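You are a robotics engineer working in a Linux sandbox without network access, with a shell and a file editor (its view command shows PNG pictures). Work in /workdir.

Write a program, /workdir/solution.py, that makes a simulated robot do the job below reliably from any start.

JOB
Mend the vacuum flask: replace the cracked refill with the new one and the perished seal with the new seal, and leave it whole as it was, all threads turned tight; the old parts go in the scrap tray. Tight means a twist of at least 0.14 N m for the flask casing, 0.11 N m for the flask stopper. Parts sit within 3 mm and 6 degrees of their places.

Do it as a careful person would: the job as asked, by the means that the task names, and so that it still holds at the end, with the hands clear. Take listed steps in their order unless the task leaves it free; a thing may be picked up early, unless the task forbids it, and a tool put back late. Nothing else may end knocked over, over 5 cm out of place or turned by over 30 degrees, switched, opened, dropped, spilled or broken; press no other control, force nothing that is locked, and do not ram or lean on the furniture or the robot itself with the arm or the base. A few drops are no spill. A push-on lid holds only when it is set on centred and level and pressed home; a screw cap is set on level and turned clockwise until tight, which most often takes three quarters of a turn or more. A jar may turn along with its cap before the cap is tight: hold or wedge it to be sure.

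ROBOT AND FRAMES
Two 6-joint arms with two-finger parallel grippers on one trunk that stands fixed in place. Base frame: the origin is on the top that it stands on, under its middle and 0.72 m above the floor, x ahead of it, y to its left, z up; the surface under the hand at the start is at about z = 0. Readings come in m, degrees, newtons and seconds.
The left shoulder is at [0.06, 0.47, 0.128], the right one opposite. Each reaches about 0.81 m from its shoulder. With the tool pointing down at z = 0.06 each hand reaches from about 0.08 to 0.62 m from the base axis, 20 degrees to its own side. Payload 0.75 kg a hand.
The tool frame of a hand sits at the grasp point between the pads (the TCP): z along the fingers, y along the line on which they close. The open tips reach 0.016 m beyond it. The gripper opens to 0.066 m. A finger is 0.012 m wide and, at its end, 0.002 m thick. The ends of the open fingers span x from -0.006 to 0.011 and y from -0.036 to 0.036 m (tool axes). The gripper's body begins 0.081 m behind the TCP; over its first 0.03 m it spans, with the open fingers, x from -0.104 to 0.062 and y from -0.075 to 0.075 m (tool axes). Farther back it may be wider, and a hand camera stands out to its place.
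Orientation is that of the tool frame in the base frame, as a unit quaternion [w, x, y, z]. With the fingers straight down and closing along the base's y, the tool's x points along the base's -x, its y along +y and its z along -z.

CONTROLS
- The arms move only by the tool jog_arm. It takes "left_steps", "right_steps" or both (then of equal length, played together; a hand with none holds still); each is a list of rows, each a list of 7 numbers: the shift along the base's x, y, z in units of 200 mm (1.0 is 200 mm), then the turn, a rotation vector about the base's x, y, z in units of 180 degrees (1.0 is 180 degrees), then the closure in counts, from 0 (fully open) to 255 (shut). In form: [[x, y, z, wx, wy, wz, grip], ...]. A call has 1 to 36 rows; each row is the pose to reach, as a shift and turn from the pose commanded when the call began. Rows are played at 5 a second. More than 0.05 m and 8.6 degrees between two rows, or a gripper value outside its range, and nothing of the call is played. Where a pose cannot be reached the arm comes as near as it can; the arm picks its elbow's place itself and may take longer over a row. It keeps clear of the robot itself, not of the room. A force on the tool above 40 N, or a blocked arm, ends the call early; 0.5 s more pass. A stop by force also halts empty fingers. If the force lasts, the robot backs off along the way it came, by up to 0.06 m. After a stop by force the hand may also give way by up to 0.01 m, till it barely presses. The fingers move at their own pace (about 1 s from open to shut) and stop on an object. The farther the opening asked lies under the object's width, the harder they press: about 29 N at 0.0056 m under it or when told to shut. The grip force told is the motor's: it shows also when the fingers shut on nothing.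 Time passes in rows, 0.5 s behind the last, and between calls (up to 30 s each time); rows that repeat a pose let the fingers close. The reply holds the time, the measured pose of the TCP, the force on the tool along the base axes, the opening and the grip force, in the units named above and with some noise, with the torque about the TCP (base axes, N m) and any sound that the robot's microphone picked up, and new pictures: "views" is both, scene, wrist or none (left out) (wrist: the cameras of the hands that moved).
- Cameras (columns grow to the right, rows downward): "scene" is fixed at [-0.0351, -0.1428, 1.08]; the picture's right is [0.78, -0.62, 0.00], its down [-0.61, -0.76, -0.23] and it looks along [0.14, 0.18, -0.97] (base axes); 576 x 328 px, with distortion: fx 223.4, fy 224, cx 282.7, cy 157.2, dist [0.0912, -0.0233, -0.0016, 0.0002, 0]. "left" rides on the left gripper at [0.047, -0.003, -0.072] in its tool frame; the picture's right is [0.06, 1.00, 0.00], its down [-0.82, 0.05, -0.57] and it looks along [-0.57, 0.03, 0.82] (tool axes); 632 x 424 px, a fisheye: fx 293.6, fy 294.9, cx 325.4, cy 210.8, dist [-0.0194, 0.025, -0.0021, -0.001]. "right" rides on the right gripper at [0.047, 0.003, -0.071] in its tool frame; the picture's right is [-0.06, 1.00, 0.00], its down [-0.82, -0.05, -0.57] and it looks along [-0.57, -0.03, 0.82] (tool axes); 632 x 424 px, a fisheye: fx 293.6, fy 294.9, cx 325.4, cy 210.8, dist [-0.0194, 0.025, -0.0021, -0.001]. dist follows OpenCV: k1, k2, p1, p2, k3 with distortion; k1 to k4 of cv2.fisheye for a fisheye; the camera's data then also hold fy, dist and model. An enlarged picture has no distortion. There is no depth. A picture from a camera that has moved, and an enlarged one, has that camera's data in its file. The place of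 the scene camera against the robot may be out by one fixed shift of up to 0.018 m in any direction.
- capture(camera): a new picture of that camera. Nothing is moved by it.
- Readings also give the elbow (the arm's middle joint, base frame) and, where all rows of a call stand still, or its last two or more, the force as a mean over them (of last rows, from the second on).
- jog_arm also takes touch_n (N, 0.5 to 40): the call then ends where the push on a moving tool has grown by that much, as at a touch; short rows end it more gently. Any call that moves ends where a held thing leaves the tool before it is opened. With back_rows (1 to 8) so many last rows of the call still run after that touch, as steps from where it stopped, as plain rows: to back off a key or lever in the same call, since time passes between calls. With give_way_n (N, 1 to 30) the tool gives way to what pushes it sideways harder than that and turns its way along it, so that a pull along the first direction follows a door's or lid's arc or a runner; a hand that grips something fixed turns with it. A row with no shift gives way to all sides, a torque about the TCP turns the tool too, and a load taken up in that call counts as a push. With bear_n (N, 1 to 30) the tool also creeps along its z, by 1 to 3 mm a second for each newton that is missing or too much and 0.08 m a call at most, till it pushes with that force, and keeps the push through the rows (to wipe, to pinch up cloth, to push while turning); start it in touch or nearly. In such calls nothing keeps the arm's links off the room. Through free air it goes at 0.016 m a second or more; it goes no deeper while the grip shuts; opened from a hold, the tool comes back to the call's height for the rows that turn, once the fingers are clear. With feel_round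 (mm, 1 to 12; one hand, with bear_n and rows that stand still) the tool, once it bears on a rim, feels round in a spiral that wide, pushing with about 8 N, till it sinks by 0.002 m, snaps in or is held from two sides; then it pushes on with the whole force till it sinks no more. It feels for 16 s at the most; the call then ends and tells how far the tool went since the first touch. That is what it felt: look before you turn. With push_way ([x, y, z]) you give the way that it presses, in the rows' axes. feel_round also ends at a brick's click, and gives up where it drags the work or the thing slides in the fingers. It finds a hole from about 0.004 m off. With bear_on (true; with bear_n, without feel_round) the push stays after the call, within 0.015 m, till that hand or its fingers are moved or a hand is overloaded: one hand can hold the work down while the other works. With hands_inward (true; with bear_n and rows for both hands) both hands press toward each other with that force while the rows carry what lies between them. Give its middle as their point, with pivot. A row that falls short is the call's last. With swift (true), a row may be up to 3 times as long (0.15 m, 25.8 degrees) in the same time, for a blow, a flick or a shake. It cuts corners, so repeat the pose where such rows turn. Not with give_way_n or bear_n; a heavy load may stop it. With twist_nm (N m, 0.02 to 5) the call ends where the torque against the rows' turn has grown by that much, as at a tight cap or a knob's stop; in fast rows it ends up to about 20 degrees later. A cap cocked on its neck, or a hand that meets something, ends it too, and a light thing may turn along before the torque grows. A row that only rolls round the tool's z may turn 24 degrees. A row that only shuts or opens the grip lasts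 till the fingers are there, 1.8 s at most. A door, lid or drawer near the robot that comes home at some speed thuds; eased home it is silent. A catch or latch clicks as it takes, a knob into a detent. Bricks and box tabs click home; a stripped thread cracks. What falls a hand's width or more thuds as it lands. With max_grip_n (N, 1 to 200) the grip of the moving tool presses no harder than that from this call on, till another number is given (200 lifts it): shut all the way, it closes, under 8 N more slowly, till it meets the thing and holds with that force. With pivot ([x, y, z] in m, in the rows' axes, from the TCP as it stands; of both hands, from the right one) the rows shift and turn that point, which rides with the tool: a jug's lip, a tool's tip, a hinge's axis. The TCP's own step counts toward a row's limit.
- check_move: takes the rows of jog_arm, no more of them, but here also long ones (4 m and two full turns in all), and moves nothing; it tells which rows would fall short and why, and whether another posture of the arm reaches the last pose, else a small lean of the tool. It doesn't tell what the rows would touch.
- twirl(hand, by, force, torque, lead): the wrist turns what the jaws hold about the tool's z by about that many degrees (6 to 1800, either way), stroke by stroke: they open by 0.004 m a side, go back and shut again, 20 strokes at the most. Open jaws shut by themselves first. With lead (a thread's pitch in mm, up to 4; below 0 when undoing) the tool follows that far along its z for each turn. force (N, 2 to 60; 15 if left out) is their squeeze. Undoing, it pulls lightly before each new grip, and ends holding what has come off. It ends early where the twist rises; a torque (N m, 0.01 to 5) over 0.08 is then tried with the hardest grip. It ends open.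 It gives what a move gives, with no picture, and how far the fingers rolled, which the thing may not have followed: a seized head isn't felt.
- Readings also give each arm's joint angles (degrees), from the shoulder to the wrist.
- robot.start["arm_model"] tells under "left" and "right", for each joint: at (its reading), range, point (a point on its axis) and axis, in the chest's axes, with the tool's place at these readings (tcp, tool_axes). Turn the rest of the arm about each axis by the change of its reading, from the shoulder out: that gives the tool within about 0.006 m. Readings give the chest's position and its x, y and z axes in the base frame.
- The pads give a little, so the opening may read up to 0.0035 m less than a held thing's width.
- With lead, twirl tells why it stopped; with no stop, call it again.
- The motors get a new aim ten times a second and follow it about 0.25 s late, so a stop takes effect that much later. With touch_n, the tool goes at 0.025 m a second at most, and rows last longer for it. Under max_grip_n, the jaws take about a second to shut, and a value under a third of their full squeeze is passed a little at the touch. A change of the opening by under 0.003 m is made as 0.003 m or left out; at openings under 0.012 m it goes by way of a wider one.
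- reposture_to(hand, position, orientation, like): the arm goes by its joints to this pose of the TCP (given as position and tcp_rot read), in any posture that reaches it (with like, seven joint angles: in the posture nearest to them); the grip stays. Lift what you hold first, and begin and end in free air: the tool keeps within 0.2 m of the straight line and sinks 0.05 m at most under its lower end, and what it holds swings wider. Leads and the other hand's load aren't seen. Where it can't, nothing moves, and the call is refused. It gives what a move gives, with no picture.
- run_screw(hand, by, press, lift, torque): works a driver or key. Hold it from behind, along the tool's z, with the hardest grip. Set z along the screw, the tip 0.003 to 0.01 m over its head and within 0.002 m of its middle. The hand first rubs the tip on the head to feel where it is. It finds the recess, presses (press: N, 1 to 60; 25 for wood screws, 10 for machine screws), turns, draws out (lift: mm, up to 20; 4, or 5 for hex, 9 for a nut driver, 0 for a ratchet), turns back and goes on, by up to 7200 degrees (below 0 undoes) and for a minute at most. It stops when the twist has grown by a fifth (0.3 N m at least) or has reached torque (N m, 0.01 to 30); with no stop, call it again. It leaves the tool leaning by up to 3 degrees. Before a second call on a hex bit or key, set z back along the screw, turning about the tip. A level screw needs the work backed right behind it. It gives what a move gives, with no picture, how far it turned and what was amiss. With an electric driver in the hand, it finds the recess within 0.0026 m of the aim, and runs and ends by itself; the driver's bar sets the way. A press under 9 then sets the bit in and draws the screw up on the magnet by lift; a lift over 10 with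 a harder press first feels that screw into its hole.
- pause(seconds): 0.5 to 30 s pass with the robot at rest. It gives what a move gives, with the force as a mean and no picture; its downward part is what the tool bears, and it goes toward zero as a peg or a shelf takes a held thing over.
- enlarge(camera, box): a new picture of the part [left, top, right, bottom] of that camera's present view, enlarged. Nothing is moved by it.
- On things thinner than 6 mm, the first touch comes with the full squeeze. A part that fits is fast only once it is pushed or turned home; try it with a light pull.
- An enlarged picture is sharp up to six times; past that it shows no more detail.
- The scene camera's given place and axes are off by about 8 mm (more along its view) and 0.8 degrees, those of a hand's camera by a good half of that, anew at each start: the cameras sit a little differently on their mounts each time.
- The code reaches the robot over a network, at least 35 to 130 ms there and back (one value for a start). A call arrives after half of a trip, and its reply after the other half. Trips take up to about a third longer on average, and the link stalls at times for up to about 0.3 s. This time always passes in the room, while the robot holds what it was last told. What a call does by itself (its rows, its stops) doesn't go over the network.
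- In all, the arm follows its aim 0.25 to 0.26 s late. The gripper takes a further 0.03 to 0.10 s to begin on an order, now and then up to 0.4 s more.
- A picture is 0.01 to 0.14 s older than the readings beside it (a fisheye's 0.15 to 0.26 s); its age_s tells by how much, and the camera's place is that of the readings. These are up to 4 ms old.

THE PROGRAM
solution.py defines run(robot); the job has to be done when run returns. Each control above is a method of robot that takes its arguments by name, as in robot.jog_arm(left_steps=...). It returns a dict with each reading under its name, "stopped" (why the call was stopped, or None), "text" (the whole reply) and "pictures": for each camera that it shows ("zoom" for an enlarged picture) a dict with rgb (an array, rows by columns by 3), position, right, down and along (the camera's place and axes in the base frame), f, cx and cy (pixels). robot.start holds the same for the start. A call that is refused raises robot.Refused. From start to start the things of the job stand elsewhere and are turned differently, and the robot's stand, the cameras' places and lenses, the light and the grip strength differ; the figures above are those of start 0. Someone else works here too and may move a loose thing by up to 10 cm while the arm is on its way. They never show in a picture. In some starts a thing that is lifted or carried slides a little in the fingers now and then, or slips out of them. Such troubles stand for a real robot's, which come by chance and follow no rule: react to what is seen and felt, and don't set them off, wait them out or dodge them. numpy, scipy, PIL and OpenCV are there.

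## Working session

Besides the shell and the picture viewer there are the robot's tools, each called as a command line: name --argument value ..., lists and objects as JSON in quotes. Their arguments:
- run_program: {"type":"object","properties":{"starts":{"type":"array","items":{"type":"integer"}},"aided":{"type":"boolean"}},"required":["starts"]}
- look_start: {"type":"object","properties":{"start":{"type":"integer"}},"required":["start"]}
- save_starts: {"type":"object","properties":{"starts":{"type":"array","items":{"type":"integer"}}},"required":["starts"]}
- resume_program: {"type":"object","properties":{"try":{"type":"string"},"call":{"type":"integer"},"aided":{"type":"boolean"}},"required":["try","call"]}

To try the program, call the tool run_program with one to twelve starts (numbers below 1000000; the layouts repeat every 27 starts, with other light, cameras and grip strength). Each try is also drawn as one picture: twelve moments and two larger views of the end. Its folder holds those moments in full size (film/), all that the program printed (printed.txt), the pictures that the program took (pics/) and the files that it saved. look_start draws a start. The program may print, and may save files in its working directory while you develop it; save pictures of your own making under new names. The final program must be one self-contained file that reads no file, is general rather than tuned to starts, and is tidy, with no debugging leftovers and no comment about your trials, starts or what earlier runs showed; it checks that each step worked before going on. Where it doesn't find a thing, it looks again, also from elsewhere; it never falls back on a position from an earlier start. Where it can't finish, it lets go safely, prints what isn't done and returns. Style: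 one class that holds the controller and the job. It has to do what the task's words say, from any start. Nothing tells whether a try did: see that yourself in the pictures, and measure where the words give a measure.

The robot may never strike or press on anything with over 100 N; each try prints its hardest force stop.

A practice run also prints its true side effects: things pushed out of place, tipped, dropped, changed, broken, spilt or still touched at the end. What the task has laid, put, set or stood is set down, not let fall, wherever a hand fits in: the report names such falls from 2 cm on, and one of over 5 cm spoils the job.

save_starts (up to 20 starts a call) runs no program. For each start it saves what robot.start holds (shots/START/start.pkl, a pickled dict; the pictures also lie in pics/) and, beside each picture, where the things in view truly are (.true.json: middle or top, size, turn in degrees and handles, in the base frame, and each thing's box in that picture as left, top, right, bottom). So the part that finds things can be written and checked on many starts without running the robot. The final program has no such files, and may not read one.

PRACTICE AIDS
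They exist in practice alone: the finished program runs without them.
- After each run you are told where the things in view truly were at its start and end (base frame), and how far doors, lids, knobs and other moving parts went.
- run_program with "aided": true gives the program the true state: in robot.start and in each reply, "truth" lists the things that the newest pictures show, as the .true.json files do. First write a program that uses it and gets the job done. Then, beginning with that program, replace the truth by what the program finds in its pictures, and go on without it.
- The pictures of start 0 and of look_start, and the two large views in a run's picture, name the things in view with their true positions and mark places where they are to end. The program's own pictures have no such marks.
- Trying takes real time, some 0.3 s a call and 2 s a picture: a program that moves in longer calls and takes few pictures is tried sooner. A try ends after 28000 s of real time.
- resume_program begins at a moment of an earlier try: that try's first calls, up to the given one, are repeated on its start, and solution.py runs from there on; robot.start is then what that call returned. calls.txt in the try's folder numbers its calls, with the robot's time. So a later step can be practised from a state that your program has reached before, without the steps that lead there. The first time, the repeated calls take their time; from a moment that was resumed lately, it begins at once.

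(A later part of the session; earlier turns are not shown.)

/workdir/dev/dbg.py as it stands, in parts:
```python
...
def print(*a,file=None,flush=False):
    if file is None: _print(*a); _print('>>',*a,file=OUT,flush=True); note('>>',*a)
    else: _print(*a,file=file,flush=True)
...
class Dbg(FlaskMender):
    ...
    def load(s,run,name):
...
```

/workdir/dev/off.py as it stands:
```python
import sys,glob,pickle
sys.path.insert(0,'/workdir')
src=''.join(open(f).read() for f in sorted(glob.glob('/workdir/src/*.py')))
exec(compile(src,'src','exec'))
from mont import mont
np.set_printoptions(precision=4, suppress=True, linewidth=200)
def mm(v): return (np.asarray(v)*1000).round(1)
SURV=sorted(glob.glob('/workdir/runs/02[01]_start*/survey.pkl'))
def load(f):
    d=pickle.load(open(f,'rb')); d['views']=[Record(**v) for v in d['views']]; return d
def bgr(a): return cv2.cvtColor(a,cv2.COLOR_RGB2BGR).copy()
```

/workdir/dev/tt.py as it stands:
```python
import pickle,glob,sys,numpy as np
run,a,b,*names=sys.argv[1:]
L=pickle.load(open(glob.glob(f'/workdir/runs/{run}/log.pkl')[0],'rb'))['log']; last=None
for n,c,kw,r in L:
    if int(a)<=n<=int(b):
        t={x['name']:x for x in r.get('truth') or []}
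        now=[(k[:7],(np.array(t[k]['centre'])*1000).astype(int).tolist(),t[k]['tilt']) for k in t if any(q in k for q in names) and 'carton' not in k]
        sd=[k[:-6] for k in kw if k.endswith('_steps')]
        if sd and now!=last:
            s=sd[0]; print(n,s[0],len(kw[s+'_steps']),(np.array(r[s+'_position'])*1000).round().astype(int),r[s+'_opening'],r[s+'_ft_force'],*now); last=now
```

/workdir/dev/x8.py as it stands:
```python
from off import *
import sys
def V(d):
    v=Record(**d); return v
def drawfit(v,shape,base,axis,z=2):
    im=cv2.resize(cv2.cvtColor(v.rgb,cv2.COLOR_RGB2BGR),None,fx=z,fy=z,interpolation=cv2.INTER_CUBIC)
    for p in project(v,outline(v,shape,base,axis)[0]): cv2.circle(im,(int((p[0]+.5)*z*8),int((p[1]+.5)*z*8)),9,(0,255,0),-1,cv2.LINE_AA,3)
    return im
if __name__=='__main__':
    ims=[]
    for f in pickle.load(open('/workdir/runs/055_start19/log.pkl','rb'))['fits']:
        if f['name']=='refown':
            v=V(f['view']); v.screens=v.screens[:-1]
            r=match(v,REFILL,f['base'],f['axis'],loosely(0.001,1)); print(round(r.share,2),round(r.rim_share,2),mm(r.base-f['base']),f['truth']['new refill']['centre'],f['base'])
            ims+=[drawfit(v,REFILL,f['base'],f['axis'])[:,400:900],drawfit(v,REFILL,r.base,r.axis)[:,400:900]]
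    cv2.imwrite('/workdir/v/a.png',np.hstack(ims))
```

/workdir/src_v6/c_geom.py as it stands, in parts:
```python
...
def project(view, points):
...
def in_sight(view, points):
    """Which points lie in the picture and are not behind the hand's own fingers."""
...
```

run_program --starts '[1,9,13,14,20,21,22,23,24,25,26]' --aided true

```text
start 1: the program ran to its end; ended at 896 s after 739 calls; force stops 0; side effects: none; picture: runs/058_start1/film.png
truly, at the start (base frame, m): flask foot middle [0.257, -0.37, 0.018], turned -112.0 degrees; new refill middle [0.07, -0.238, 0.073], turned -73.0 degrees; new seal middle [-0.005, -0.322, 0.006], turned 68.0 degrees; flask casing middle [0.257, -0.37, 0.103], turned -112.0 degrees; flask cup middle [0.257, -0.37, 0.179], turned -112.0 degrees; scrap tray top [0.102, 0.197, 0.004], turned -97.0 degrees; mug middle [0.55, -0.37, 0.048], turned 110.0 degrees; carton of flask cups middle [0.54, -0.6, 0.045], turned -85.0 degrees; leaflet middle [0.351, 0.18, 0.133], turned -86.0 degrees
truly, at the end (base frame, m): flask foot middle [0.181, -0.143, 0.018], turned -68.0 degrees; new refill middle [0.18, -0.143, 0.085], turned -108.0 degrees; new seal middle [0.18, -0.143, 0.155], turned 56.0 degrees; flask casing middle [0.181, -0.143, 0.103], turned -37.0 degrees; flask cup middle [0.181, -0.143, 0.179], turned -37.0 degrees; cracked refill middle [0.111, 0.178, 0.028], turned -94.0 degrees; perished seal middle [0.111, 0.242, 0.01], turned -2.0 degrees; scrap tray top [0.101, 0.197, 0.004], turned -97.0 degrees; leaflet middle [0.351, 0.18, 0.133], turned -86.0 degrees; scrap tray middle [0.101, 0.197, 0.015], turned -97.0 degrees
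The casing is tight at 0.44 N m.
The flask is mended.

start 9: the program ran to its end; ended at 855 s after 595 calls; force stops 0; side effects: none; picture: runs/058_start9/film.png
truly, at the start (base frame, m): flask foot middle [0.138, -0.079, 0.018], turned -59.0 degrees; new refill middle [0.025, -0.116, 0.073], turned 119.0 degrees; new seal middle [0.237, -0.302, 0.006], turned -56.0 degrees; flask casing middle [0.138, -0.079, 0.103], turned -59.0 degrees; flask cup middle [0.138, -0.079, 0.179], turned -59.0 degrees; scrap tray top [0.11, 0.174, 0.004], turned -100.0 degrees; leaflet middle [0.362, 0.062, 0.133], turned -93.0 degrees; mug middle [0.55, -0.37, 0.048], turned 110.0 degrees
truly, at the end (base frame, m): flask foot middle [0.139, -0.188, 0.018], turned -64.0 degrees; new refill middle [0.025, -0.116, 0.073], turned 119.0 degrees; new seal middle [0.237, -0.302, 0.006], turned -56.0 degrees; flask casing middle [0.029, -0.257, 0.079], turned -54.0 degrees; flask cup middle [0.029, -0.257, 0.155], turned -54.0 degrees; cracked refill middle [0.116, 0.201, 0.028], turned -99.0 degrees; perished seal middle [0.181, -0.366, 0.006], turned 56.0 degrees; scrap tray top [0.11, 0.174, 0.004], turned -100.0 degrees; scrap tray middle [0.11, 0.174, 0.015], turned -100.0 degrees; mug middle [0.55, -0.37, 0.048], turned 110.0 degrees; leaflet middle [0.362, 0.062, 0.133], turned -93.0 degrees
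Looking for the perished seal.
scrap_old_seal: the right hand can't reach its aim
Looking for the perished seal.
scrap_old_seal: the perished seal can't be found
Looking for the perished seal.
scrap_old_seal: the perished seal can't be found
Looking for the perished seal.
Looking for the perished seal.
scrap_old_seal: the perished seal can't be found
fit_new_refill: the left hand has no free way

start 13: the program ran to its end; ended at 684 s after 522 calls; force stops 0; side effects: vac refill is still touched; picture: runs/058_start13/film.png
truly, at the start (base frame, m): flask foot middle [0.0, -0.149, 0.018], turned -116.0 degrees; new refill middle [-0.084, -0.269, 0.073], turned 163.0 degrees; new seal middle [0.026, -0.296, 0.006], turned 175.0 degrees; flask casing middle [0.0, -0.149, 0.103], turned -116.0 degrees; flask cup middle [0.0, -0.149, 0.179], turned -116.0 degrees; scrap tray top [0.02, 0.174, 0.004], turned -90.0 degrees; mug middle [0.45, -0.37, 0.048], turned 110.0 degrees; carton of flask cups middle [0.44, -0.6, 0.045], turned -85.0 degrees; leaflet middle [0.315, 0.093, 0.133], turned -98.0 degrees
truly, at the end (base frame, m): flask foot middle [0.156, -0.274, 0.018], turned -132.0 degrees; new refill middle [0.263, -0.261, 0.075], turned 80.0 degrees; new seal middle [0.026, -0.296, 0.006], turned 175.0 degrees; flask casing middle [0.179, -0.378, 0.079], turned -159.0 degrees; flask cup middle [0.179, -0.378, 0.155], turned -159.0 degrees; cracked refill middle [0.028, 0.15, 0.028], turned -87.0 degrees; perished seal middle [0.027, 0.208, 0.01], turned -85.0 degrees; scrap tray top [0.019, 0.172, 0.004], turned -90.0 degrees; mug middle [0.45, -0.37, 0.048], turned 110.0 degrees; leaflet middle [0.315, 0.093, 0.133],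 turned -98.0 degrees; carton of flask cups middle [0.44, -0.6, 0.045], turned -85.0 degrees; scrap tray middle [0.019, 0.172, 0.015], turned -90.0 degrees
fit_new_refill: the new refill can't be seen over the foot
fit_new_refill: the new refill can't be seen over the foot
fit_new_refill: the new refill can't be seen over the foot
fit_new_refill: the new refill can't be seen over the foot
<lambda>: the new refill didn't meet the table

start 14: the program ran to its end; ended at 1219 s after 901 calls; force stops 0; side effects: none; picture: runs/058_start14/film.png
truly, at the start (base frame, m): flask foot middle [0.117, -0.073, 0.018], turned 136.0 degrees; new refill middle [0.083, 0.262, 0.073], turned -173.0 degrees; new seal middle [0.157, 0.093, 0.006], turned -124.0 degrees; flask casing middle [0.117, -0.073, 0.103], turned 136.0 degrees; flask cup middle [0.117, -0.073, 0.179], turned 136.0 degrees; scrap tray top [-0.001, -0.239, 0.004], turned 102.0 degrees
truly, at the end (base frame, m): flask foot middle [0.055, 0.147, 0.018], turned 126.0 degrees; new refill middle [0.056, 0.147, 0.085], turned -105.0 degrees; new seal middle [0.056, 0.147, 0.155], turned -48.0 degrees; flask casing middle [0.055, 0.147, 0.103], turned 147.0 degrees; flask cup middle [0.055, 0.147, 0.179], turned 147.0 degrees; cracked refill middle [-0.008, -0.216, 0.027], turned 100.0 degrees; perished seal middle [0.135, 0.112, 0.006], turned 125.0 degrees; scrap tray top [-0.001, -0.239, 0.004], turned 102.0 degrees; scrap tray middle [-0.001, -0.239, 0.015], turned 102.0 degrees
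scrap_old_seal: stopped in row 1 (right hand): the held thing left the tool; the commanded pose is now the measured one
The perished seal has left the right hand.
Looking for the perished seal.
scrap_old_seal: the perished seal can't be found
Looking for the perished seal.
scrap_old_seal: the perished seal can't be found
Looking for the perished seal.
scrap_old_seal: the perished seal can't be found
The casing is tight at 0.47 N m.
Not done: scrap_old_seal

start 20: the program ran to its end; ended at 1065 s after 809 calls; force stops 0; side effects: none; picture: runs/058_start20/film.png
truly, at the start (base frame, m): flask foot middle [0.1, 0.137, 0.018], turned 79.0 degrees; new refill middle [0.016, 0.228, 0.073], turned -55.0 degrees; new seal middle [0.208, 0.229, 0.006], turned 34.0 degrees; flask casing middle [0.1, 0.137, 0.103], turned 79.0 degrees; flask cup middle [0.1, 0.137, 0.179], turned 79.0 degrees; scrap tray top [0.019, -0.228, 0.004], turned 51.0 degrees
truly, at the end (base frame, m): flask foot middle [0.102, 0.138, 0.018], turned 72.0 degrees; new refill middle [0.102, 0.138, 0.085], turned -35.0 degrees; new seal middle [0.102, 0.137, 0.155], turned 31.0 degrees; flask casing middle [0.102, 0.138, 0.103], turned 10.0 degrees; flask cup middle [0.102, 0.138, 0.179], turned 10.0 degrees; cracked refill middle [0.026, -0.217, 0.028], turned 51.0 degrees; perished seal middle [0.183, 0.323, 0.006], turned 86.0 degrees; scrap tray top [0.019, -0.228, 0.004], turned 51.0 degrees; scrap tray middle [0.019, -0.228, 0.015], turned 51.0 degrees
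Looking for the perished seal.
scrap_old_seal: the left hand can't reach its aim
Looking for the perished seal.
scrap_old_seal: the perished seal can't be found
Looking for the perished seal.
scrap_old_seal: the perished seal can't be found
Looking for the perished seal.
scrap_old_seal: the perished seal can't be found
The casing is tight at 0.43 N m.
Not done: scrap_old_seal

start 21: the program ran to its end; ended at 919 s after 751 calls; force stops 0; side effects: none; picture: runs/058_start21/film.png
truly, at the start (base frame, m): flask foot middle [0.251, 0.34, 0.018], turned 60.0 degrees; new refill middle [0.01, 0.286, 0.073], turned 22.0 degrees; new seal middle [0.127, 0.203, 0.006], turned 133.0 degrees; flask casing middle [0.251, 0.34, 0.103], turned 60.0 degrees; flask cup middle [0.251, 0.34, 0.179], turned 60.0 degrees; scrap tray top [0.078, -0.233, 0.004], turned 86.0 degrees
truly, at the end (base frame, m): flask foot middle [0.254, 0.128, 0.018], turned 35.0 degrees; new refill middle [0.254, 0.128, 0.085], turned 19.0 degrees; new seal middle [0.254, 0.128, 0.155], turned 119.0 degrees; flask casing middle [0.254, 0.128, 0.103], turned 81.0 degrees; flask cup middle [0.254, 0.128, 0.179], turned 81.0 degrees; cracked refill middle [0.073, -0.241, 0.028], turned -96.0 degrees; perished seal middle [0.077, -0.194, 0.01], turned -109.0 degrees; scrap tray top [0.079, -0.231, 0.004], turned 86.0 degrees; scrap tray middle [0.079, -0.231, 0.015], turned 86.0 degrees
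The casing is tight at 0.54 N m.
The flask is mended.

start 22: the program ran to its end; ended at 847 s after 613 calls; force stops 0; side effects: none; picture: runs/058_start22/film.png
truly, at the start (base frame, m): flask foot middle [0.184, 0.281, 0.018], turned 117.0 degrees; new refill middle [0.153, 0.139, 0.073], turned 79.0 degrees; new seal middle [0.25, -0.018, 0.006], turned 161.0 degrees; flask casing middle [0.184, 0.281, 0.103], turned 117.0 degrees; flask cup middle [0.184, 0.281, 0.179], turned 117.0 degrees; scrap tray top [0.134, -0.206, 0.004], turned 54.0 degrees; scrap tray middle [0.134, -0.206, 0.015], turned 54.0 degrees
truly, at the end (base frame, m): flask foot middle [0.075, 0.254, 0.018], turned 84.0 degrees; new refill middle [0.219, 0.23, 0.024], turned 12.0 degrees; new seal middle [0.25, -0.018, 0.006], turned 161.0 degrees; flask casing middle [-0.046, 0.221, 0.079], turned 58.0 degrees; flask cup middle [-0.046, 0.221, 0.155], turned 58.0 degrees; cracked refill middle [0.136, -0.197, 0.028], turned 53.0 degrees; perished seal middle [0.109, -0.234, 0.01], turned 31.0 degrees; scrap tray top [0.134, -0.206, 0.004], turned 54.0 degrees; scrap tray middle [0.134, -0.206, 0.015], turned 54.0 degrees
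Looking for the new refill.
fit_new_refill: the fallen new refill is no longer in its place
Looking for the new refill.
fit_new_refill: the fallen new refill is no longer in its place
Looking for the new refill.
fit_new_refill: the fallen new refill is no longer in its place
Looking for the new refill.
fit_new_refill: the fingers missed the new refill
Not done: fit_new_refill, fit_new_seal, put_casing_on, tighten_casing, finish

start 23: the program ran to its end; ended at 863 s after 689 calls; force stops 0; side effects: none; picture: runs/058_start23/film.png
truly, at the start (base frame, m): flask foot middle [0.197, 0.159, 0.018], turned 57.0 degrees; new refill middle [0.141, 0.359, 0.073], turned -89.0 degrees; new seal middle [0.207, 0.437, 0.006], turned -174.0 degrees; flask casing middle [0.197, 0.159, 0.103], turned 57.0 degrees; flask cup middle [0.197, 0.159, 0.179], turned 57.0 degrees; scrap tray top [0.123, -0.169, 0.004], turned 86.0 degrees
truly, at the end (base frame, m): flask foot middle [0.196, 0.16, 0.018], turned 55.0 degrees; new refill middle [0.197, 0.16, 0.085], turned -99.0 degrees; new seal middle [0.197, 0.16, 0.155], turned 112.0 degrees; flask casing middle [0.196, 0.16, 0.103], turned 97.0 degrees; flask cup middle [0.196, 0.16, 0.179], turned 97.0 degrees; cracked refill middle [0.12, -0.149, 0.028], turned -95.0 degrees; perished seal middle [0.115, -0.213, 0.01], turned -121.0 degrees; scrap tray top [0.124, -0.167, 0.004], turned 86.0 degrees; scrap tray middle [0.124, -0.167, 0.015], turned 86.0 degrees
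The casing is tight at 0.37 N m.
The flask is mended.

start 24: the program ran to its end; ended at 1235 s after 924 calls; force stops 0; side effects: none; picture: runs/058_start24/film.png
truly, at the start (base frame, m): flask foot middle [0.119, 0.019, 0.018], turned 73.0 degrees; new refill middle [0.2, 0.045, 0.073], turned 100.0 degrees; new seal middle [0.039, 0.2, 0.006], turned 68.0 degrees; flask casing middle [0.119, 0.019, 0.103], turned 73.0 degrees; flask cup middle [0.119, 0.019, 0.179], turned 73.0 degrees; scrap tray top [0.139, -0.221, 0.004], turned 127.0 degrees; scrap tray middle [0.139, -0.221, 0.015], turned 127.0 degrees
truly, at the end (base frame, m): flask foot middle [0.263, 0.157, 0.018], turned 133.0 degrees; new refill middle [0.263, 0.156, 0.085], turned 176.0 degrees; flask casing middle [0.263, 0.157, 0.103], turned 171.0 degrees; flask cup middle [0.263, 0.157, 0.179], turned 171.0 degrees; cracked refill middle [0.148, -0.233, 0.027], turned -54.0 degrees; perished seal middle [0.171, 0.137, 0.006], turned -149.0 degrees; scrap tray top [0.139, -0.221, 0.004], turned 127.0 degrees; scrap tray middle [0.139, -0.221, 0.015], turned 127.0 degrees
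Looking for the perished seal.
scrap_old_seal: the perished seal can't be found
Looking for the perished seal.
scrap_old_seal: the perished seal can't be found
Looking for the perished seal.
Looking for the perished seal.
scrap_old_seal: the perished seal can't be found
Looking for the perished seal.
scrap_old_seal: the perished seal can't be found
The casing is tight at 0.47 N m.
Not done: scrap_old_seal

start 25: the program ran to its end; ended at 929 s after 759 calls; force stops 0; side effects: none; picture: runs/058_start25/film.png
truly, at the start (base frame, m): flask foot middle [0.106, 0.041, 0.018], turned -106.0 degrees; new refill middle [0.01, -0.212, 0.073], turned -87.0 degrees; new seal middle [0.208, -0.288, 0.006], turned 116.0 degrees; flask casing middle [0.106, 0.041, 0.103], turned -106.0 degrees; flask cup middle [0.106, 0.041, 0.179], turned -106.0 degrees; scrap tray top [0.077, 0.259, 0.004], turned -93.0 degrees; leaflet middle [0.369, 0.32, 0.133], turned -81.0 degrees; carton of flask cups middle [0.54, -0.5, 0.045], turned -85.0 degrees; scrap tray middle [0.077, 0.259, 0.015], turned -93.0 degrees; mug middle [0.55, -0.27, 0.048], turned 110.0 degrees
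truly, at the end (base frame, m): flask foot middle [0.188, -0.052, 0.018], turned -119.0 degrees; new refill middle [0.189, -0.051, 0.085], turned -85.0 degrees; new seal middle [0.189, -0.051, 0.155], turned 169.0 degrees; flask casing middle [0.188, -0.052, 0.103], turned -76.0 degrees; flask cup middle [0.188, -0.052, 0.179], turned -76.0 degrees; cracked refill middle [0.082, 0.238, 0.027], turned 86.0 degrees; perished seal middle [0.086, 0.294, 0.01], turned -52.0 degrees; scrap tray top [0.077, 0.259, 0.004], turned -93.0 degrees; leaflet middle [0.369, 0.32, 0.133], turned -81.0 degrees; scrap tray middle [0.077, 0.259, 0.015], turned -93.0 degrees; carton of flask cups middle [0.54, -0.5, 0.045], turned -85.0 degrees
The casing is tight at 0.46 N m.
The flask is mended.

start 26: the program ran to its end; ended at 909 s after 736 calls; force stops 0; side effects: none; picture: runs/058_start26/film.png
truly, at the start (base frame, m): flask foot middle [0.12, -0.087, 0.018], turned -41.0 degrees; new refill middle [0.046, -0.239, 0.073], turned -75.0 degrees; new seal middle [-0.004, -0.168, 0.006], turned -165.0 degrees; flask casing middle [0.12, -0.087, 0.103], turned -41.0 degrees; flask cup middle [0.12, -0.087, 0.179], turned -41.0 degrees; scrap tray top [0.15, 0.188, 0.004], turned -68.0 degrees; mug middle [0.55, -0.37, 0.048], turned 110.0 degrees; leaflet middle [0.458, 0.014, 0.133], turned -92.0 degrees
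truly, at the end (base frame, m): flask foot middle [0.12, -0.085, 0.018], turned -40.0 degrees; new refill middle [0.12, -0.086, 0.085], turned -111.0 degrees; new seal middle [0.12, -0.086, 0.155], turned 137.0 degrees; flask casing middle [0.12, -0.085, 0.103], turned -8.0 degrees; flask cup middle [0.12, -0.085, 0.179], turned -8.0 degrees; cracked refill middle [0.159, 0.173, 0.028], turned 113.0 degrees; perished seal middle [0.131, 0.228, 0.01], turned -166.0 degrees; scrap tray top [0.15, 0.187, 0.004], turned -68.0 degrees; scrap tray middle [0.15, 0.187, 0.015], turned -68.0 degrees; mug middle [0.55, -0.37, 0.048], turned 110.0 degrees
The casing is tight at 0.40 N m.
The flask is mended.
```

```bash
cd /workdir; for s in 9 14 20 24; do echo "### $s"; grep -v surprise runs/058_start$s/out.txt | cut -c1-190 | head -32; done
```

```text
### 9
   [84] route left gap -19 to [ 141.2 -109.1   48. ]
   ~~ [363] perished seal moved [0.139, -0.309, 0.006] [0.181, -0.366, 0.006] tilt 0
   [364] fit r OLD_SEAL 0.00 off [-0.3  0.5 -0.1] tilt [-0.1 -0. ]
   [364] fit r OLD_SEAL 0.00 off [-1.3 -2.  -0. ] tilt [0.  0.2]
>> Looking for the perished seal.
   [404] first branch out [281.3 600.8  42. ] [79. nan nan nan nan nan]
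>> scrap_old_seal: the right hand can't reach its aim
   [404] at travel < travel < find < take_for_scrap < scrap_old_seal
   [413] fit l OLD_SEAL 0.13 off [-3.1 -4.4 -1.2] tilt [ 0.  -0.1]
   [413] fit l OLD_SEAL 0.18 off [-4.8  7.7  3. ] tilt [-0.3  0.4]
>> Looking for the perished seal.
>> scrap_old_seal: the perished seal can't be found
   [453] at search < find < take_for_scrap < scrap_old_seal
>> Looking for the perished seal.
>> scrap_old_seal: the perished seal can't be found
   [497] at search < take_for_scrap < scrap_old_seal
>> Looking for the perished seal.
   [541] route right gap -20 to [  29.1 -193.8   42. ]
   ~~ [542] flask casing moved [0.034, -0.248, 0.079] [0.029, -0.262, 0.081] tilt 4
   [544] fit r OLD_SEAL 0.05 off [1.1 2.1 0.2] tilt [-0.2  0.1]
   [544] fit r OLD_SEAL 0.05 off [4.2 1.5 0.1] tilt [-0.5  0.3]
>> Looking for the perished seal.
   [545] route right gap -17 to [  48.5 -302.7  320. ]
>> scrap_old_seal: the perished seal can't be found
   [584] at search < find < take_for_scrap < scrap_old_seal
>> fit_new_refill: the left hand has no free way
   [595] at plan_route < plan_route < travel < travel < take_from_side < fit_new_refill
| look_around 40, grip_flask 100, unscrew_casing 228, park_casing 259, pull_old_seal 323, scrap_old_refi 361, give_up 591 | calls 595 t 855.3
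### 14
   [395] travel ended off [-1. -3. -4.  2.  6. -6.] at [111. -14. 127. -12.  69. -81.]
   !! [479] jog_arm ['stopped in row 1 (right hand): the held thing left the tool; the commanded pose is now the measured one']
>> scrap_old_seal: stopped in row 1 (right hand): the held thing left the tool; the commanded pose is now the measured one
   [479] at play < nudge < glide < go_straight < rise < lift < pick < take_for_scrap < scrap_old_seal
>> The perished seal has left the right hand.
>> Looking for the perished seal.
>> scrap_old_seal: the perished seal can't be found
   [522] at search < take_for_scrap < scrap_old_seal
>> Looking for the perished seal.
>> scrap_old_seal: the perished seal can't be found
   [563] at search < take_for_scrap < scrap_old_seal
>> Looking for the perished seal.
>> scrap_old_seal: the perished seal can't be found
   [604] at search < take_for_scrap < scrap_old_seal
   [651] load r sees REFILL 0.97 0.97 off [-3.7 -2.1 -0.1] tilt [1.1 1.3] was [0.2 0.1]
   [675] stage new refill [0.82 0.4 ]
>> The casing is tight at 0.47 N m.
>> Not done: scrap_old_seal
| look_around 40, grip_flask 151, unscrew_casing 285, park_casing 316, pull_old_seal 387, scrap_old_refi 424, give_up 611, fit_new_refill 677, fit_new_seal 731, put_casing_on 782, tighten_ca
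### 20
   ~~ [336] perished seal moved [0.134, 0.252, 0.006] [0.183, 0.323, 0.006] tilt 0
   [337] fit l OLD_SEAL 0.00 off [2.7 0.3 0.3] tilt [-0.1  0. ]
   [337] fit l OLD_SEAL 0.00 off [ -9.5 -16.6   0.5] tilt [0.3 1.1]
>> Looking for the perished seal.
   [365] first branch out [ 187.9 -633.7   42. ] [84. nan nan nan nan nan]
>> scrap_old_seal: the left hand can't reach its aim
   [365] at travel < travel < find < take_for_scrap < scrap_old_seal
   [373] fit r OLD_SEAL 0.21 off [-18.1  -9.   -0.5] tilt [ 0.3 -0.1]
   [373] fit r OLD_SEAL 0.19 off [-17.9  -9.4  -1.4] tilt [-0.5  1.2]
>> Looking for the perished seal.
>> scrap_old_seal: the perished seal can't be found
   [413] at search < find < take_for_scrap < scrap_old_seal
>> Looking for the perished seal.
>> scrap_old_seal: the perished seal can't be found
   [457] at search < take_for_scrap < scrap_old_seal
>> Looking for the perished seal.
>> scrap_old_seal: the perished seal can't be found
   [501] at search < take_for_scrap < scrap_old_seal
   [577] stage new refill [0.89 0.56]
>> The casing is tight at 0.43 N m.
>> Not done: scrap_old_seal
| look_around 40, grip_flask 60, unscrew_casing 199, park_casing 230, pull_old_seal 297, scrap_old_refi 334, give_up 507, fit_new_refill 579, fit_new_seal 631, put_casing_on 700, tighten_cas
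### 24
   [125] fit l CASING 0.65 off [ 0.2 -1.8  0.2] tilt [-0.8 -1.4]
   [268] route left gap -16 to [220.  235.  130.1]
   [361] travel ended off [-0. -2. -5.  2.  8. -4.] at [  74.  -20.  133.   -9.   62. -140.]
   ~~ [394] perished seal moved [0.098, 0.099, 0.006] [0.171, 0.137, 0.006] tilt 0
   [395] fit r OLD_SEAL 0.00 off [-7.4  7.3  1.4] tilt [ 0.2 -0.8]
   [395] fit r OLD_SEAL 0.00 off [-12.8   7.8  -1.4] tilt [ 1.5 -0.2]
>> Looking for the perished seal.
   [397] travel ended off [ 2.  3. -7. -3.  5.  1.] at [ 78.  -4.  72.  -1.  97. -11.]
>> scrap_old_seal: the perished seal can't be found
   [426] at search < find < take_for_scrap < scrap_old_seal
>> Looking for the perished seal.
>> scrap_old_seal: the perished seal can't be found
   [470] at search < take_for_scrap < scrap_old_seal
>> Looking for the perished seal.
   [505] fit r OLD_SEAL 0.07 off [-5.4  2.2  1.2] tilt [0.5 0.4]
   [505] fit r OLD_SEAL 0.10 off [-5.4  2.7 -2.3] tilt [ 0.3 -0.3]
>> Looking for the perished seal.
>> scrap_old_seal: the perished seal can't be found
   [544] at search < find < take_for_scrap < scrap_old_seal
>> Looking for the perished seal.
>> scrap_old_seal: the perished seal can't be found
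   [588] at search < take_for_scrap < scrap_old_seal
   [662] stage new refill [0.82 0.38]
   [771] load r sees CASING 0.82 0.59 off [-3.   3.4  0.4] tilt [ 0.9 -0.4] was [-0.1  0.3]
>> The casing is tight at 0.47 N m.
   [924] travel ended off [ 0.  2. -7.  0.  4. -2.] at [ 26. -28.  91.  -2. 119. -66.]
>> Not done: scrap_old_seal
| look_around 40, grip_flask 115, unscrew_casing 259, park_casing 289, pull_old_seal 353, scrap_old_refi 392, give_up 594, fit_new_refill 664, fit_new_seal 728, put_casing_on 805, tighten_ca
```

```bash
cd /workdir/dev; cat > x10.py <<'E'
from x8 import *
from ws import state
rows=[]
for run in ('058_start9','058_start14','058_start20','058_start24'):
    fits=[f for f in pickle.load(open(f'/workdir/runs/{run}/log.pkl','rb'))['fits'] if f['name']=='over']
    row=[]
    for f in fits:
        T=f['truth'].get('perished seal')
        if not T or T['centre'][2]>0.01: continue
        v=V(f['view']); c=np.array(T['centre'])
        if not in_sight(v,c[None])[0] or f['n']<{'058_start9':363,'058_start14':479,'058_start20':336,'058_start24':394}[run]: continue
        p=project(v,c).astype(int); im=cv2.copyMakeBorder(bgr(v.rgb),40,40,40,40,0)[p[1]:p[1]+80,p[0]:p[0]+80]
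        row.append(cv2.resize(im,(200,200),interpolation=cv2.INTER_CUBIC))
        if len(row)==8: break
    while len(row)<8: row.append(np.zeros((200,200,3),np.uint8))
    rows.append(np.hstack(row)); print(run,v.table_colour)
cv2.imwrite('/workdir/v/a.png',np.vstack(rows))
E
python3 x10.py; grep "peak perished" ../runs/058_start20/more.txt | head -12
```

```text
058_start9 [116.  136.5 164. ]
058_start14 [117. 133. 148.]
058_start20 [143.  161.  183.5]
058_start24 [149. 177. 211.]
   peak perished seal [ 122.5 -630.     0. ] 0.05
   peak perished seal [-147.5   92.5    0. ] 0.05
   peak perished seal [-125.   35.    0.] 0.04
   peak perished seal [ 175. -635.    0.] 0.12
   peak perished seal [-90. 100.   0.] 0.05
   peak perished seal [ 120. -635.    0.] 0.04
   peak perished seal [ 175. -645.    0.] 0.06
   peak perished seal [ 122.5 -620.     0. ] 0.04
   peak perished seal [ 267.5 -635.     0. ] 0.01
   peak perished seal [-80. 285.   0.] 0.07
   peak perished seal [-22.5 320.    0. ] 0.04
   peak perished seal [ 122.5 -620.     0. ] 0.03
```

View /workdir/v/a.png

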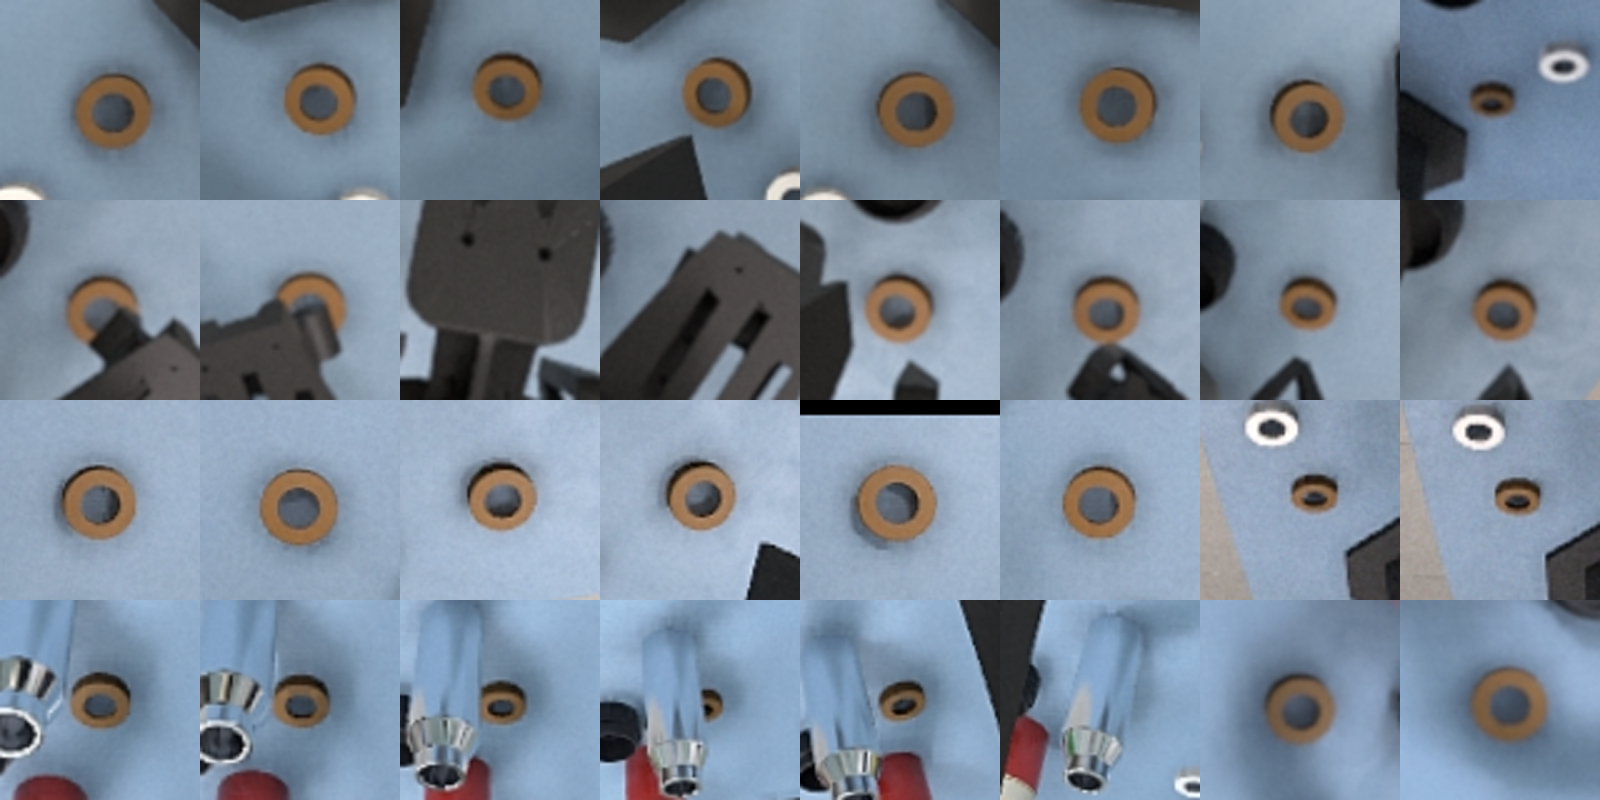

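```bash
cd /workdir; for s in 13 22; do echo "### $s"; grep -v surprise runs/058_start$s/out.txt | cut -c1-190 | head -40; done
```

```text
### 13
   [460] load r sees REFILL 0.53 0.49 off [ 4.1 -8.7 -1.9] tilt [-1.  -0.1] was [ 0.7 -0.5]
   [460] load r sees REFILL 0.66 0.66 off [  9.4 -14.1  -8.9] tilt [-1.4  0.5] was [ 0.7 -0.5]
   [464] load l sees REFILL 0.29 0.30 off [-6.3 -8.4 -0.9] tilt [-0.2  1.7] was [ 0.2 -0.1]
   [464] load l sees REFILL 0.29 0.47 off [-6.9 -9.1 -9.9] tilt [-1.6  5.6] was [ 0.2 -0.1]
>> fit_new_refill: the new refill can't be seen over the foot
   [464] at lower_on_foot < fit_new_refill
   [468] load r sees REFILL 0.52 0.49 off [ 3.5 -8.5  0.6] tilt [-1.2  3.1] was [0.1 0.5]
   [468] load r sees REFILL 0.54 0.47 off [ 3.1 -7.6 10.7] tilt [-1.4  3.6] was [0.1 0.5]
   [470] slid? REFILL best 0.61 0.45 off [ 4.1 -8.7 -4.6] stay 0.55 0.46
   [474] load l sees REFILL 0.30 0.27 off [ 3.5 -3.8  1.2] tilt [-1.3  0.8] was [-0.1 -0.1]
   [474] load l sees REFILL 0.51 0.47 off [-0.  13.6 10.6] tilt [ 0.6 -6.6] was [-0.1 -0.1]
>> fit_new_refill: the new refill can't be seen over the foot
   [474] at lower_on_foot < fit_new_refill
   [478] load r sees REFILL 0.49 0.42 off [ 2.7 -9.4 -0.6] tilt [-1.3  3.8] was [-0.2  0.4]
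   [478] load r sees REFILL 0.52 0.39 off [  4.7 -10.   13.3] tilt [-2.7  4.3] was [-0.2  0.4]
   [480] slid? REFILL best 0.57 0.45 off [ 3.5 -9.7 -4.5] stay 0.55 0.43
   [484] load l sees REFILL 0.32 0.17 off [ 5.4  2.  -0.6] tilt [-1.6 -1. ] was [ 0.  -0.1]
   [484] load l sees REFILL 0.27 0.14 off [-9.4 29.7  1.2] tilt [ 1.7 -7.8] was [ 0.  -0.1]
>> fit_new_refill: the new refill can't be seen over the foot
   [484] at lower_on_foot < fit_new_refill
   [488] load r sees REFILL 0.51 0.44 off [ 3.8 -9.7  0.8] tilt [-1.4  4. ] was [0.2 0.5]
   [488] load r sees REFILL 0.55 0.43 off [  5.4 -10.5  13.2] tilt [-2.6  4.7] was [0.2 0.5]
   [490] slid? REFILL best 0.54 0.53 off [ 4.1 -9.7  5.2] stay 0.48 0.41
   [494] load l sees REFILL 0.37 0.23 off [ 2.8  5.8 -0.9] tilt [-0.7 -2.1] was [0. 0.]
   [494] load l sees REFILL 0.37 0.47 off [ -8.2 -10.8  -7.5] tilt [-1.7  8.2] was [0. 0.]
>> fit_new_refill: the new refill can't be seen over the foot
   [494] at lower_on_foot < fit_new_refill
   [502] load r sees REFILL 0.30 0.25 off [  5.4 -10.9  -1. ] tilt [-1.2  3.4] was [0.1 0.2]
   [502] load r sees REFILL 0.36 0.26 off [  5.2 -11.1  -8.3] tilt [-0.2  2.5] was [0.1 0.2]
   [504] slid? REFILL best 0.47 0.59 off [  5.6 -11.3   4.1] stay 0.40 0.40
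   [507] load r sees REFILL 0.38 0.52 off [11.7  4.5  6.5] tilt [-3.7 -0.2] was [-1.3 -0.1]
   [507] load r sees REFILL 0.56 0.57 off [18.5 24.3 10.5] tilt [-6.6 -7.9] was [-1.3 -0.1]
   [509] slid? REFILL best 0.35 0.34 off [ 98.2 113.6  65.7] stay 0.20 0.31
>> <lambda>: the new refill didn't meet the table
   [522] at set_down < put_aside < <lambda>
| look_around 40, grip_flask 117, unscrew_casing 240, park_casing 271, pull_old_seal 334, scrap_old_refi 375, scrap_old_seal 420 | calls 522 t 684.2
### 22
   ~~ [126] new refill moved [0.237, 0.14, 0.073] [0.214, 0.234, 0.028] tilt 86
   [497] fit l REFILL 0.10 off [-8.5  6.5 -0.3] tilt [0.3 0.3]
   [497] fit l REFILL 0.09 off [ 5.9 28.2 -3.2] tilt [ 0.1 -3.1]
>> Looking for the new refill.
   [507] fallen [(np.float64(0.89), [217.0, 240.0, 24.0], 106), (np.float64(0.66), [214.0, 230.0, 24.0], -75), (np.float64(0.63), [225.0, 241.0, 24.0], 108), (np.float64(0.57), [218.0, 238.0
   [510] fallen [(np.float64(0.64), [210.0, 242.0, 24.0], 105)]
   [518] fallen [(np.float64(0.34), [211.0, 246.0, 24.0], 106)]
>> fit_new_refill: the fallen new refill is no longer in its place
   [518] at pick_fallen < find < fetch < fit_new_refill
>> Looking for the new refill.
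   [536] fallen [(np.float64(0.87), [218.0, 239.0, 24.0], 106), (np.float64(0.66), [218.0, 234.0, 24.0], -77), (np.float64(0.59), [224.0, 244.0, 24.0], 109), (np.float64(0.62), [219.0, 241.0
   [539] fallen [(np.float64(0.39), [213.0, 241.0, 24.0], 106)]
>> fit_new_refill: the fallen new refill is no longer in its place
   [539] at pick_fallen < find < fetch < fit_new_refill
>> Looking for the new refill.
   [555] fallen [(np.float64(0.89), [219.0, 239.0, 24.0], 105), (np.float64(0.57), [219.0, 231.0, 24.0], -76), (np.float64(0.56), [224.0, 244.0, 24.0], 109), (np.float64(0.6), [218.0, 242.0,
   [558] fallen [(np.float64(0.39), [211.0, 247.0, 24.0], 106)]
>> fit_new_refill: the fallen new refill is no longer in its place
   [558] at pick_fallen < find < fetch < fit_new_refill
>> Looking for the new refill.
   [574] fallen [(np.float64(0.86), [218.0, 239.0, 24.0], 106), (np.float64(0.57), [218.0, 230.0, 24.0], -78), (np.float64(0.71), [218.0, 242.0, 24.0], 109), (np.float64(0.65), [218.0, 241.0
   [577] fallen [(np.float64(0.66), [210.0, 242.0, 24.0], 105)]
   [584] fallen [(np.float64(0.46), [212.0, 240.0, 24.0], 106)]
   !! [588] jog_arm ["left hand out of reach, approached as far as the arm can: row 1 (row 1: the arm would meet the robot's body; s"]
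   !! [589] jog_arm ["left hand out of reach, approached as far as the arm can: row 1 (row 1: the arm would meet the robot's body; s"]
   !! [590] jog_arm ["left hand out of reach, approached as far as the arm can: row 1 (row 1: the arm would meet the robot's body; s"]
   !! [591] jog_arm ["left hand out of reach, approached as far as the arm can: row 1 (row 1: the arm would meet the robot's body; s"]
   !! [592] jog_arm ["left hand out of reach, approached as far as the arm can: row 1 (row 1: the arm would meet the robot's body; s"]
   !! [593] jog_arm ["left hand out of reach, approached as far as the arm can: row 1 (row 1: the arm would meet the robot's body; s"]
   !! [594] jog_arm ["left hand out of reach, approached as far as the arm can: row 1 (row 1: the arm would meet the robot's body; s"]
>> fit_new_refill: the fingers missed the new refill
   [595] at lift < pick_fallen < find < fetch < fit_new_refill
>> Not done: fit_new_refill, fit_new_seal, put_casing_on, tighten_casing, finish
| look_around 40, grip_flask 147, unscrew_casing 269, park_casing 299, pull_old_seal 365, scrap_old_refi 403, scrap_old_seal 458, give_up 613 | calls 613 t 846.6
```

```bash
cd /workdir; cat dev/m2.sh; dev/m2.sh 058_start22 60 150 | cut -c1-170; python3 dev/tt.py 058_start22 100 128 "new refill" | cut -c1-170
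```

```text
#!/bin/bash
# detailed log between call numbers
cd /workdir; python3 - "$@" <<'P'
import sys,re,glob
run,a,b=sys.argv[1],int(sys.argv[2]),int(sys.argv[3]); T=len(sys.argv)>4; n=0; tb=False
for l in open(glob.glob(f'runs/{run}/more.txt')[0]):
    m=re.search(r'\[(\d+)\]',l[:16])
    if m: n=int(m.group(1)); tb=False
    if l.startswith('Traceback'): tb=True
    if a<=n<=b and not tb and 'peak' not in l and (T or not l.startswith('   T ')): print(l.rstrip()[:170])
P
   [61] load l sees FLASK 0.83 0.59 off [ 0.3 -0.9  0.2] tilt [-0.   0.8] was [0.1 0.4]
   [63] slid? FLASK best 0.73 0.65 off [-0.2  0.2  0.3] stay 0.72 0.64
[74] pushed True off [-0.6 -0.1  9.3] l p=[ 69.4 249.4 135.2] z=[0.  0.3] F=[-0.2, 0.0, -1.9] T=[-0.22, 0.04, 0.02] o=0.061 gf=29.3
   [83] fit l REFILL 0.81 off [-2.8 -1.8  2.2] tilt [-0.  -0.1]
   [88] fit l REFILL 0.79 off [-0.3  0.2  0.5] tilt [-0.  -0.2]
[98] grip l p=[151.2 141.2  90.2] z=[0.2 0.1] F=[0.2, -1.4, -0.1] T=[0.11, 0.0, -0.04] o=0.0463 gf=19.6
   [102] load l sees REFILL 0.76 0.70 off [0.5 0.6 0.8] tilt [-1.   0.8] was [-0.7  0.9]
[116] pushed True off [ 0.7 -0.7  7.8] l p=[235.5 144.5  89.1] z=[ 0.1 -0.1] F=[1.7, -2.1, 7.0] T=[0.19, -0.25, -0.03] o=0.0463 gf=18.8
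   [124] fit l FLASK 0.90 off [ 2.5 -0.   0.4] tilt [-0.3  0.2]
   [124] route right gap -3 to [ 88.9 177.4  48. ]
   ~~ [126] new refill moved [0.237, 0.14, 0.073] [0.214, 0.234, 0.028] tilt 86
   [129] fit r FLASK 0.93 off [-0.5  0.3  2.8] tilt [-0.   0.3]
   [135] fit r FLASK 0.90 off [-0.   0.4  0.4] tilt [-0.1  0.1]
[142] grip r p=[ 68.7 253.9  12.3] z=[-12.3  48. ] F=[0.2, 1.2, 2.7] T=[0.16, 0.08, 0.0] o=0.061 gf=28.9
   [147] casing edge 24.0
== saved grip_flask at call 147 t=210.2
   [149] casing edge 24.0
100 l 6 [229 136 142] 0.0463 [-2.9, 3.5, -2.0] ('new ref', [234, 142, 106], 1)
103 l 1 [231 135 140] 0.0463 [-1.8, 3.7, -3.0] ('new ref', [236, 141, 103], 0)
104 l 1 [232 132 138] 0.0463 [0.8, -0.5, 1.1] ('new ref', [238, 139, 102], 1)
105 l 1 [230 133 135] 0.0463 [0.4, -0.8, 0.1] ('new ref', [235, 140, 99], 0)
106 l 1 [231 134 132] 0.0463 [0.7, -1.3, 0.5] ('new ref', [236, 141, 96], 0)
107 l 1 [232 135 129] 0.0463 [0.7, 0.0, 2.2] ('new ref', [237, 141, 93], 0)
108 l 1 [231 134 127] 0.0463 [0.6, -0.6, 0.8] ('new ref', [236, 141, 90], 0)
109 l 1 [231 135 124] 0.0463 [-0.8, 0.0, 1.9] ('new ref', [237, 142, 87], 0)
110 l 1 [232 134 121] 0.0463 [0.8, -0.2, 1.5] ('new ref', [237, 140, 84], 0)
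111 l 1 [230 134 118] 0.0463 [0.8, -0.6, 0.6] ('new ref', [235, 141, 82], 0)
112 l 1 [232 135 113] 0.0463 [-0.5, 1.2, 0.1] ('new ref', [237, 142, 77], 0)
113 l 1 [231 134 112] 0.0463 [1.5, -0.7, 1.1] ('new ref', [236, 140, 75], 0)
114 l 1 [232 134 109] 0.0463 [0.6, -0.6, 5.4] ('new ref', [237, 141, 73], 0)
115 l 1 [232 133 109] 0.0463 [-0.7, -0.2, 13.2] ('new ref', [237, 140, 73], 0)
127 r 3 [108 162  52] 0.066 [-0.9, -4.2, 2.8] ('new ref', [216, 231, 24], 90)
```

```bash
cd /workdir; dev/m2.sh 058_start13 420 466 | cut -c1-170; python3 dev/tt.py 058_start13 436 466 "new refill" | cut -c1-170; python3 - <<'E'
import cv2,glob,numpy as np
d='/workdir/runs/058_start13/'
fs=[d+f for f in ('fit460.jpg','fit464.jpg','fit468.jpg','snap470.jpg')]
ims=[cv2.imread(f) for f in fs]; ims=[cv2.resize(i,(int(i.shape[1]*480/i.shape[0]),480)) for i in ims]
cv2.imwrite('/workdir/v/a.png',np.hstack(ims))
E
```

```text
   [420] tray merit 0.39 err [ 8.5 -2. ] 3.0
== saved scrap_old_seal at call 420 t=552.9
   [423] fit r FOOT 0.87 off [0.4 1.3 2.1] tilt [ 0.6 -1. ]
   [424] route left gap 5 to [ 131.4 -201.8   48. ]
   [428] fit l FOOT 0.85 off [3.1 3.4 0.9] tilt [-0.2  0.2]
   [436] fit l FOOT 0.87 off [-0.5  1.9 -0.3] tilt [ 0.1 -0.1]
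[440] grip l p=[ 152.2 -278.7   12.1] z=[ 12. -48.] F=[1.0, 5.9, 2.3] T=[-0.13, 0.0, -0.09] o=0.0605 gf=32.1
   [443] fit l FOOT 0.87 off [ 1.5  0.4 -0.1] tilt [-0.1  0. ]
   [446] fit r REFILL 0.80 off [-0.6  2.5  0.1] tilt [ 0.  -0.1]
   [450] fit r REFILL 0.81 off [-0.4  0.  -0.6] tilt [0.1 0.2]
[456] grip r p=[ -86.3 -269.4   88.4] z=[0.2 0.2] F=[0.4, -0.8, 3.7] T=[0.17, -0.09, 0.03] o=0.046 gf=18.9
   [460] load r sees REFILL 0.53 0.49 off [ 4.1 -8.7 -1.9] tilt [-1.  -0.1] was [ 0.7 -0.5]
   [460] load r sees REFILL 0.66 0.66 off [  9.4 -14.1  -8.9] tilt [-1.4  0.5] was [ 0.7 -0.5]
   [464] load l sees REFILL 0.29 0.30 off [-6.3 -8.4 -0.9] tilt [-0.2  1.7] was [ 0.2 -0.1]
   [464] load l sees REFILL 0.29 0.47 off [-6.9 -9.1 -9.9] tilt [-1.6  5.6] was [ 0.2 -0.1]
>> fit_new_refill: the new refill can't be seen over the foot
   [464] at lower_on_foot < fit_new_refill
[464]  l p=[ 151.4 -280.5   12. ] z=[ 12.  -48.2] F=[-0.5, 1.7, 3.4] T=[0.03, 0.11, -0.02] o=0.0605 gf=33.3
[464]  r p=[ 147.1 -263.4  148.6] z=[-0.6  1.6] F=[-1.0, 0.6, 1.3] T=[-0.15, 0.04, 0.05] o=0.0457 gf=18.6
   [465] route right gap 4 to [ 146.7 -262.2  172.4]
437 l 3 [ 133 -235   20] 0.066 [0.5, 3.8, 3.1] ('new ref', [-84, -269, 73], 0)
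457 r 3 [ -93 -264  124] 0.046 [-0.4, 0.3, -3.5] ('new ref', [-83, -270, 91], 0)
458 r 20 [ 144 -267  186] 0.0457 [-1.1, -2.5, -2.4] ('new ref', [146, -267, 154], 17)
461 r 2 [ 146 -254  169] 0.0457 [0.3, 0.7, 1.0] ('new ref', [148, -254, 138], 18)
462 r 1 [ 146 -255  167] 0.0457 [0.3, -0.2, 1.1] ('new ref', [148, -255, 135], 18)
466 r 6 [ 146 -255  189] 0.0457 [1.3, 1.5, 1.7] ('new ref', [149, -258, 157], 10)
```

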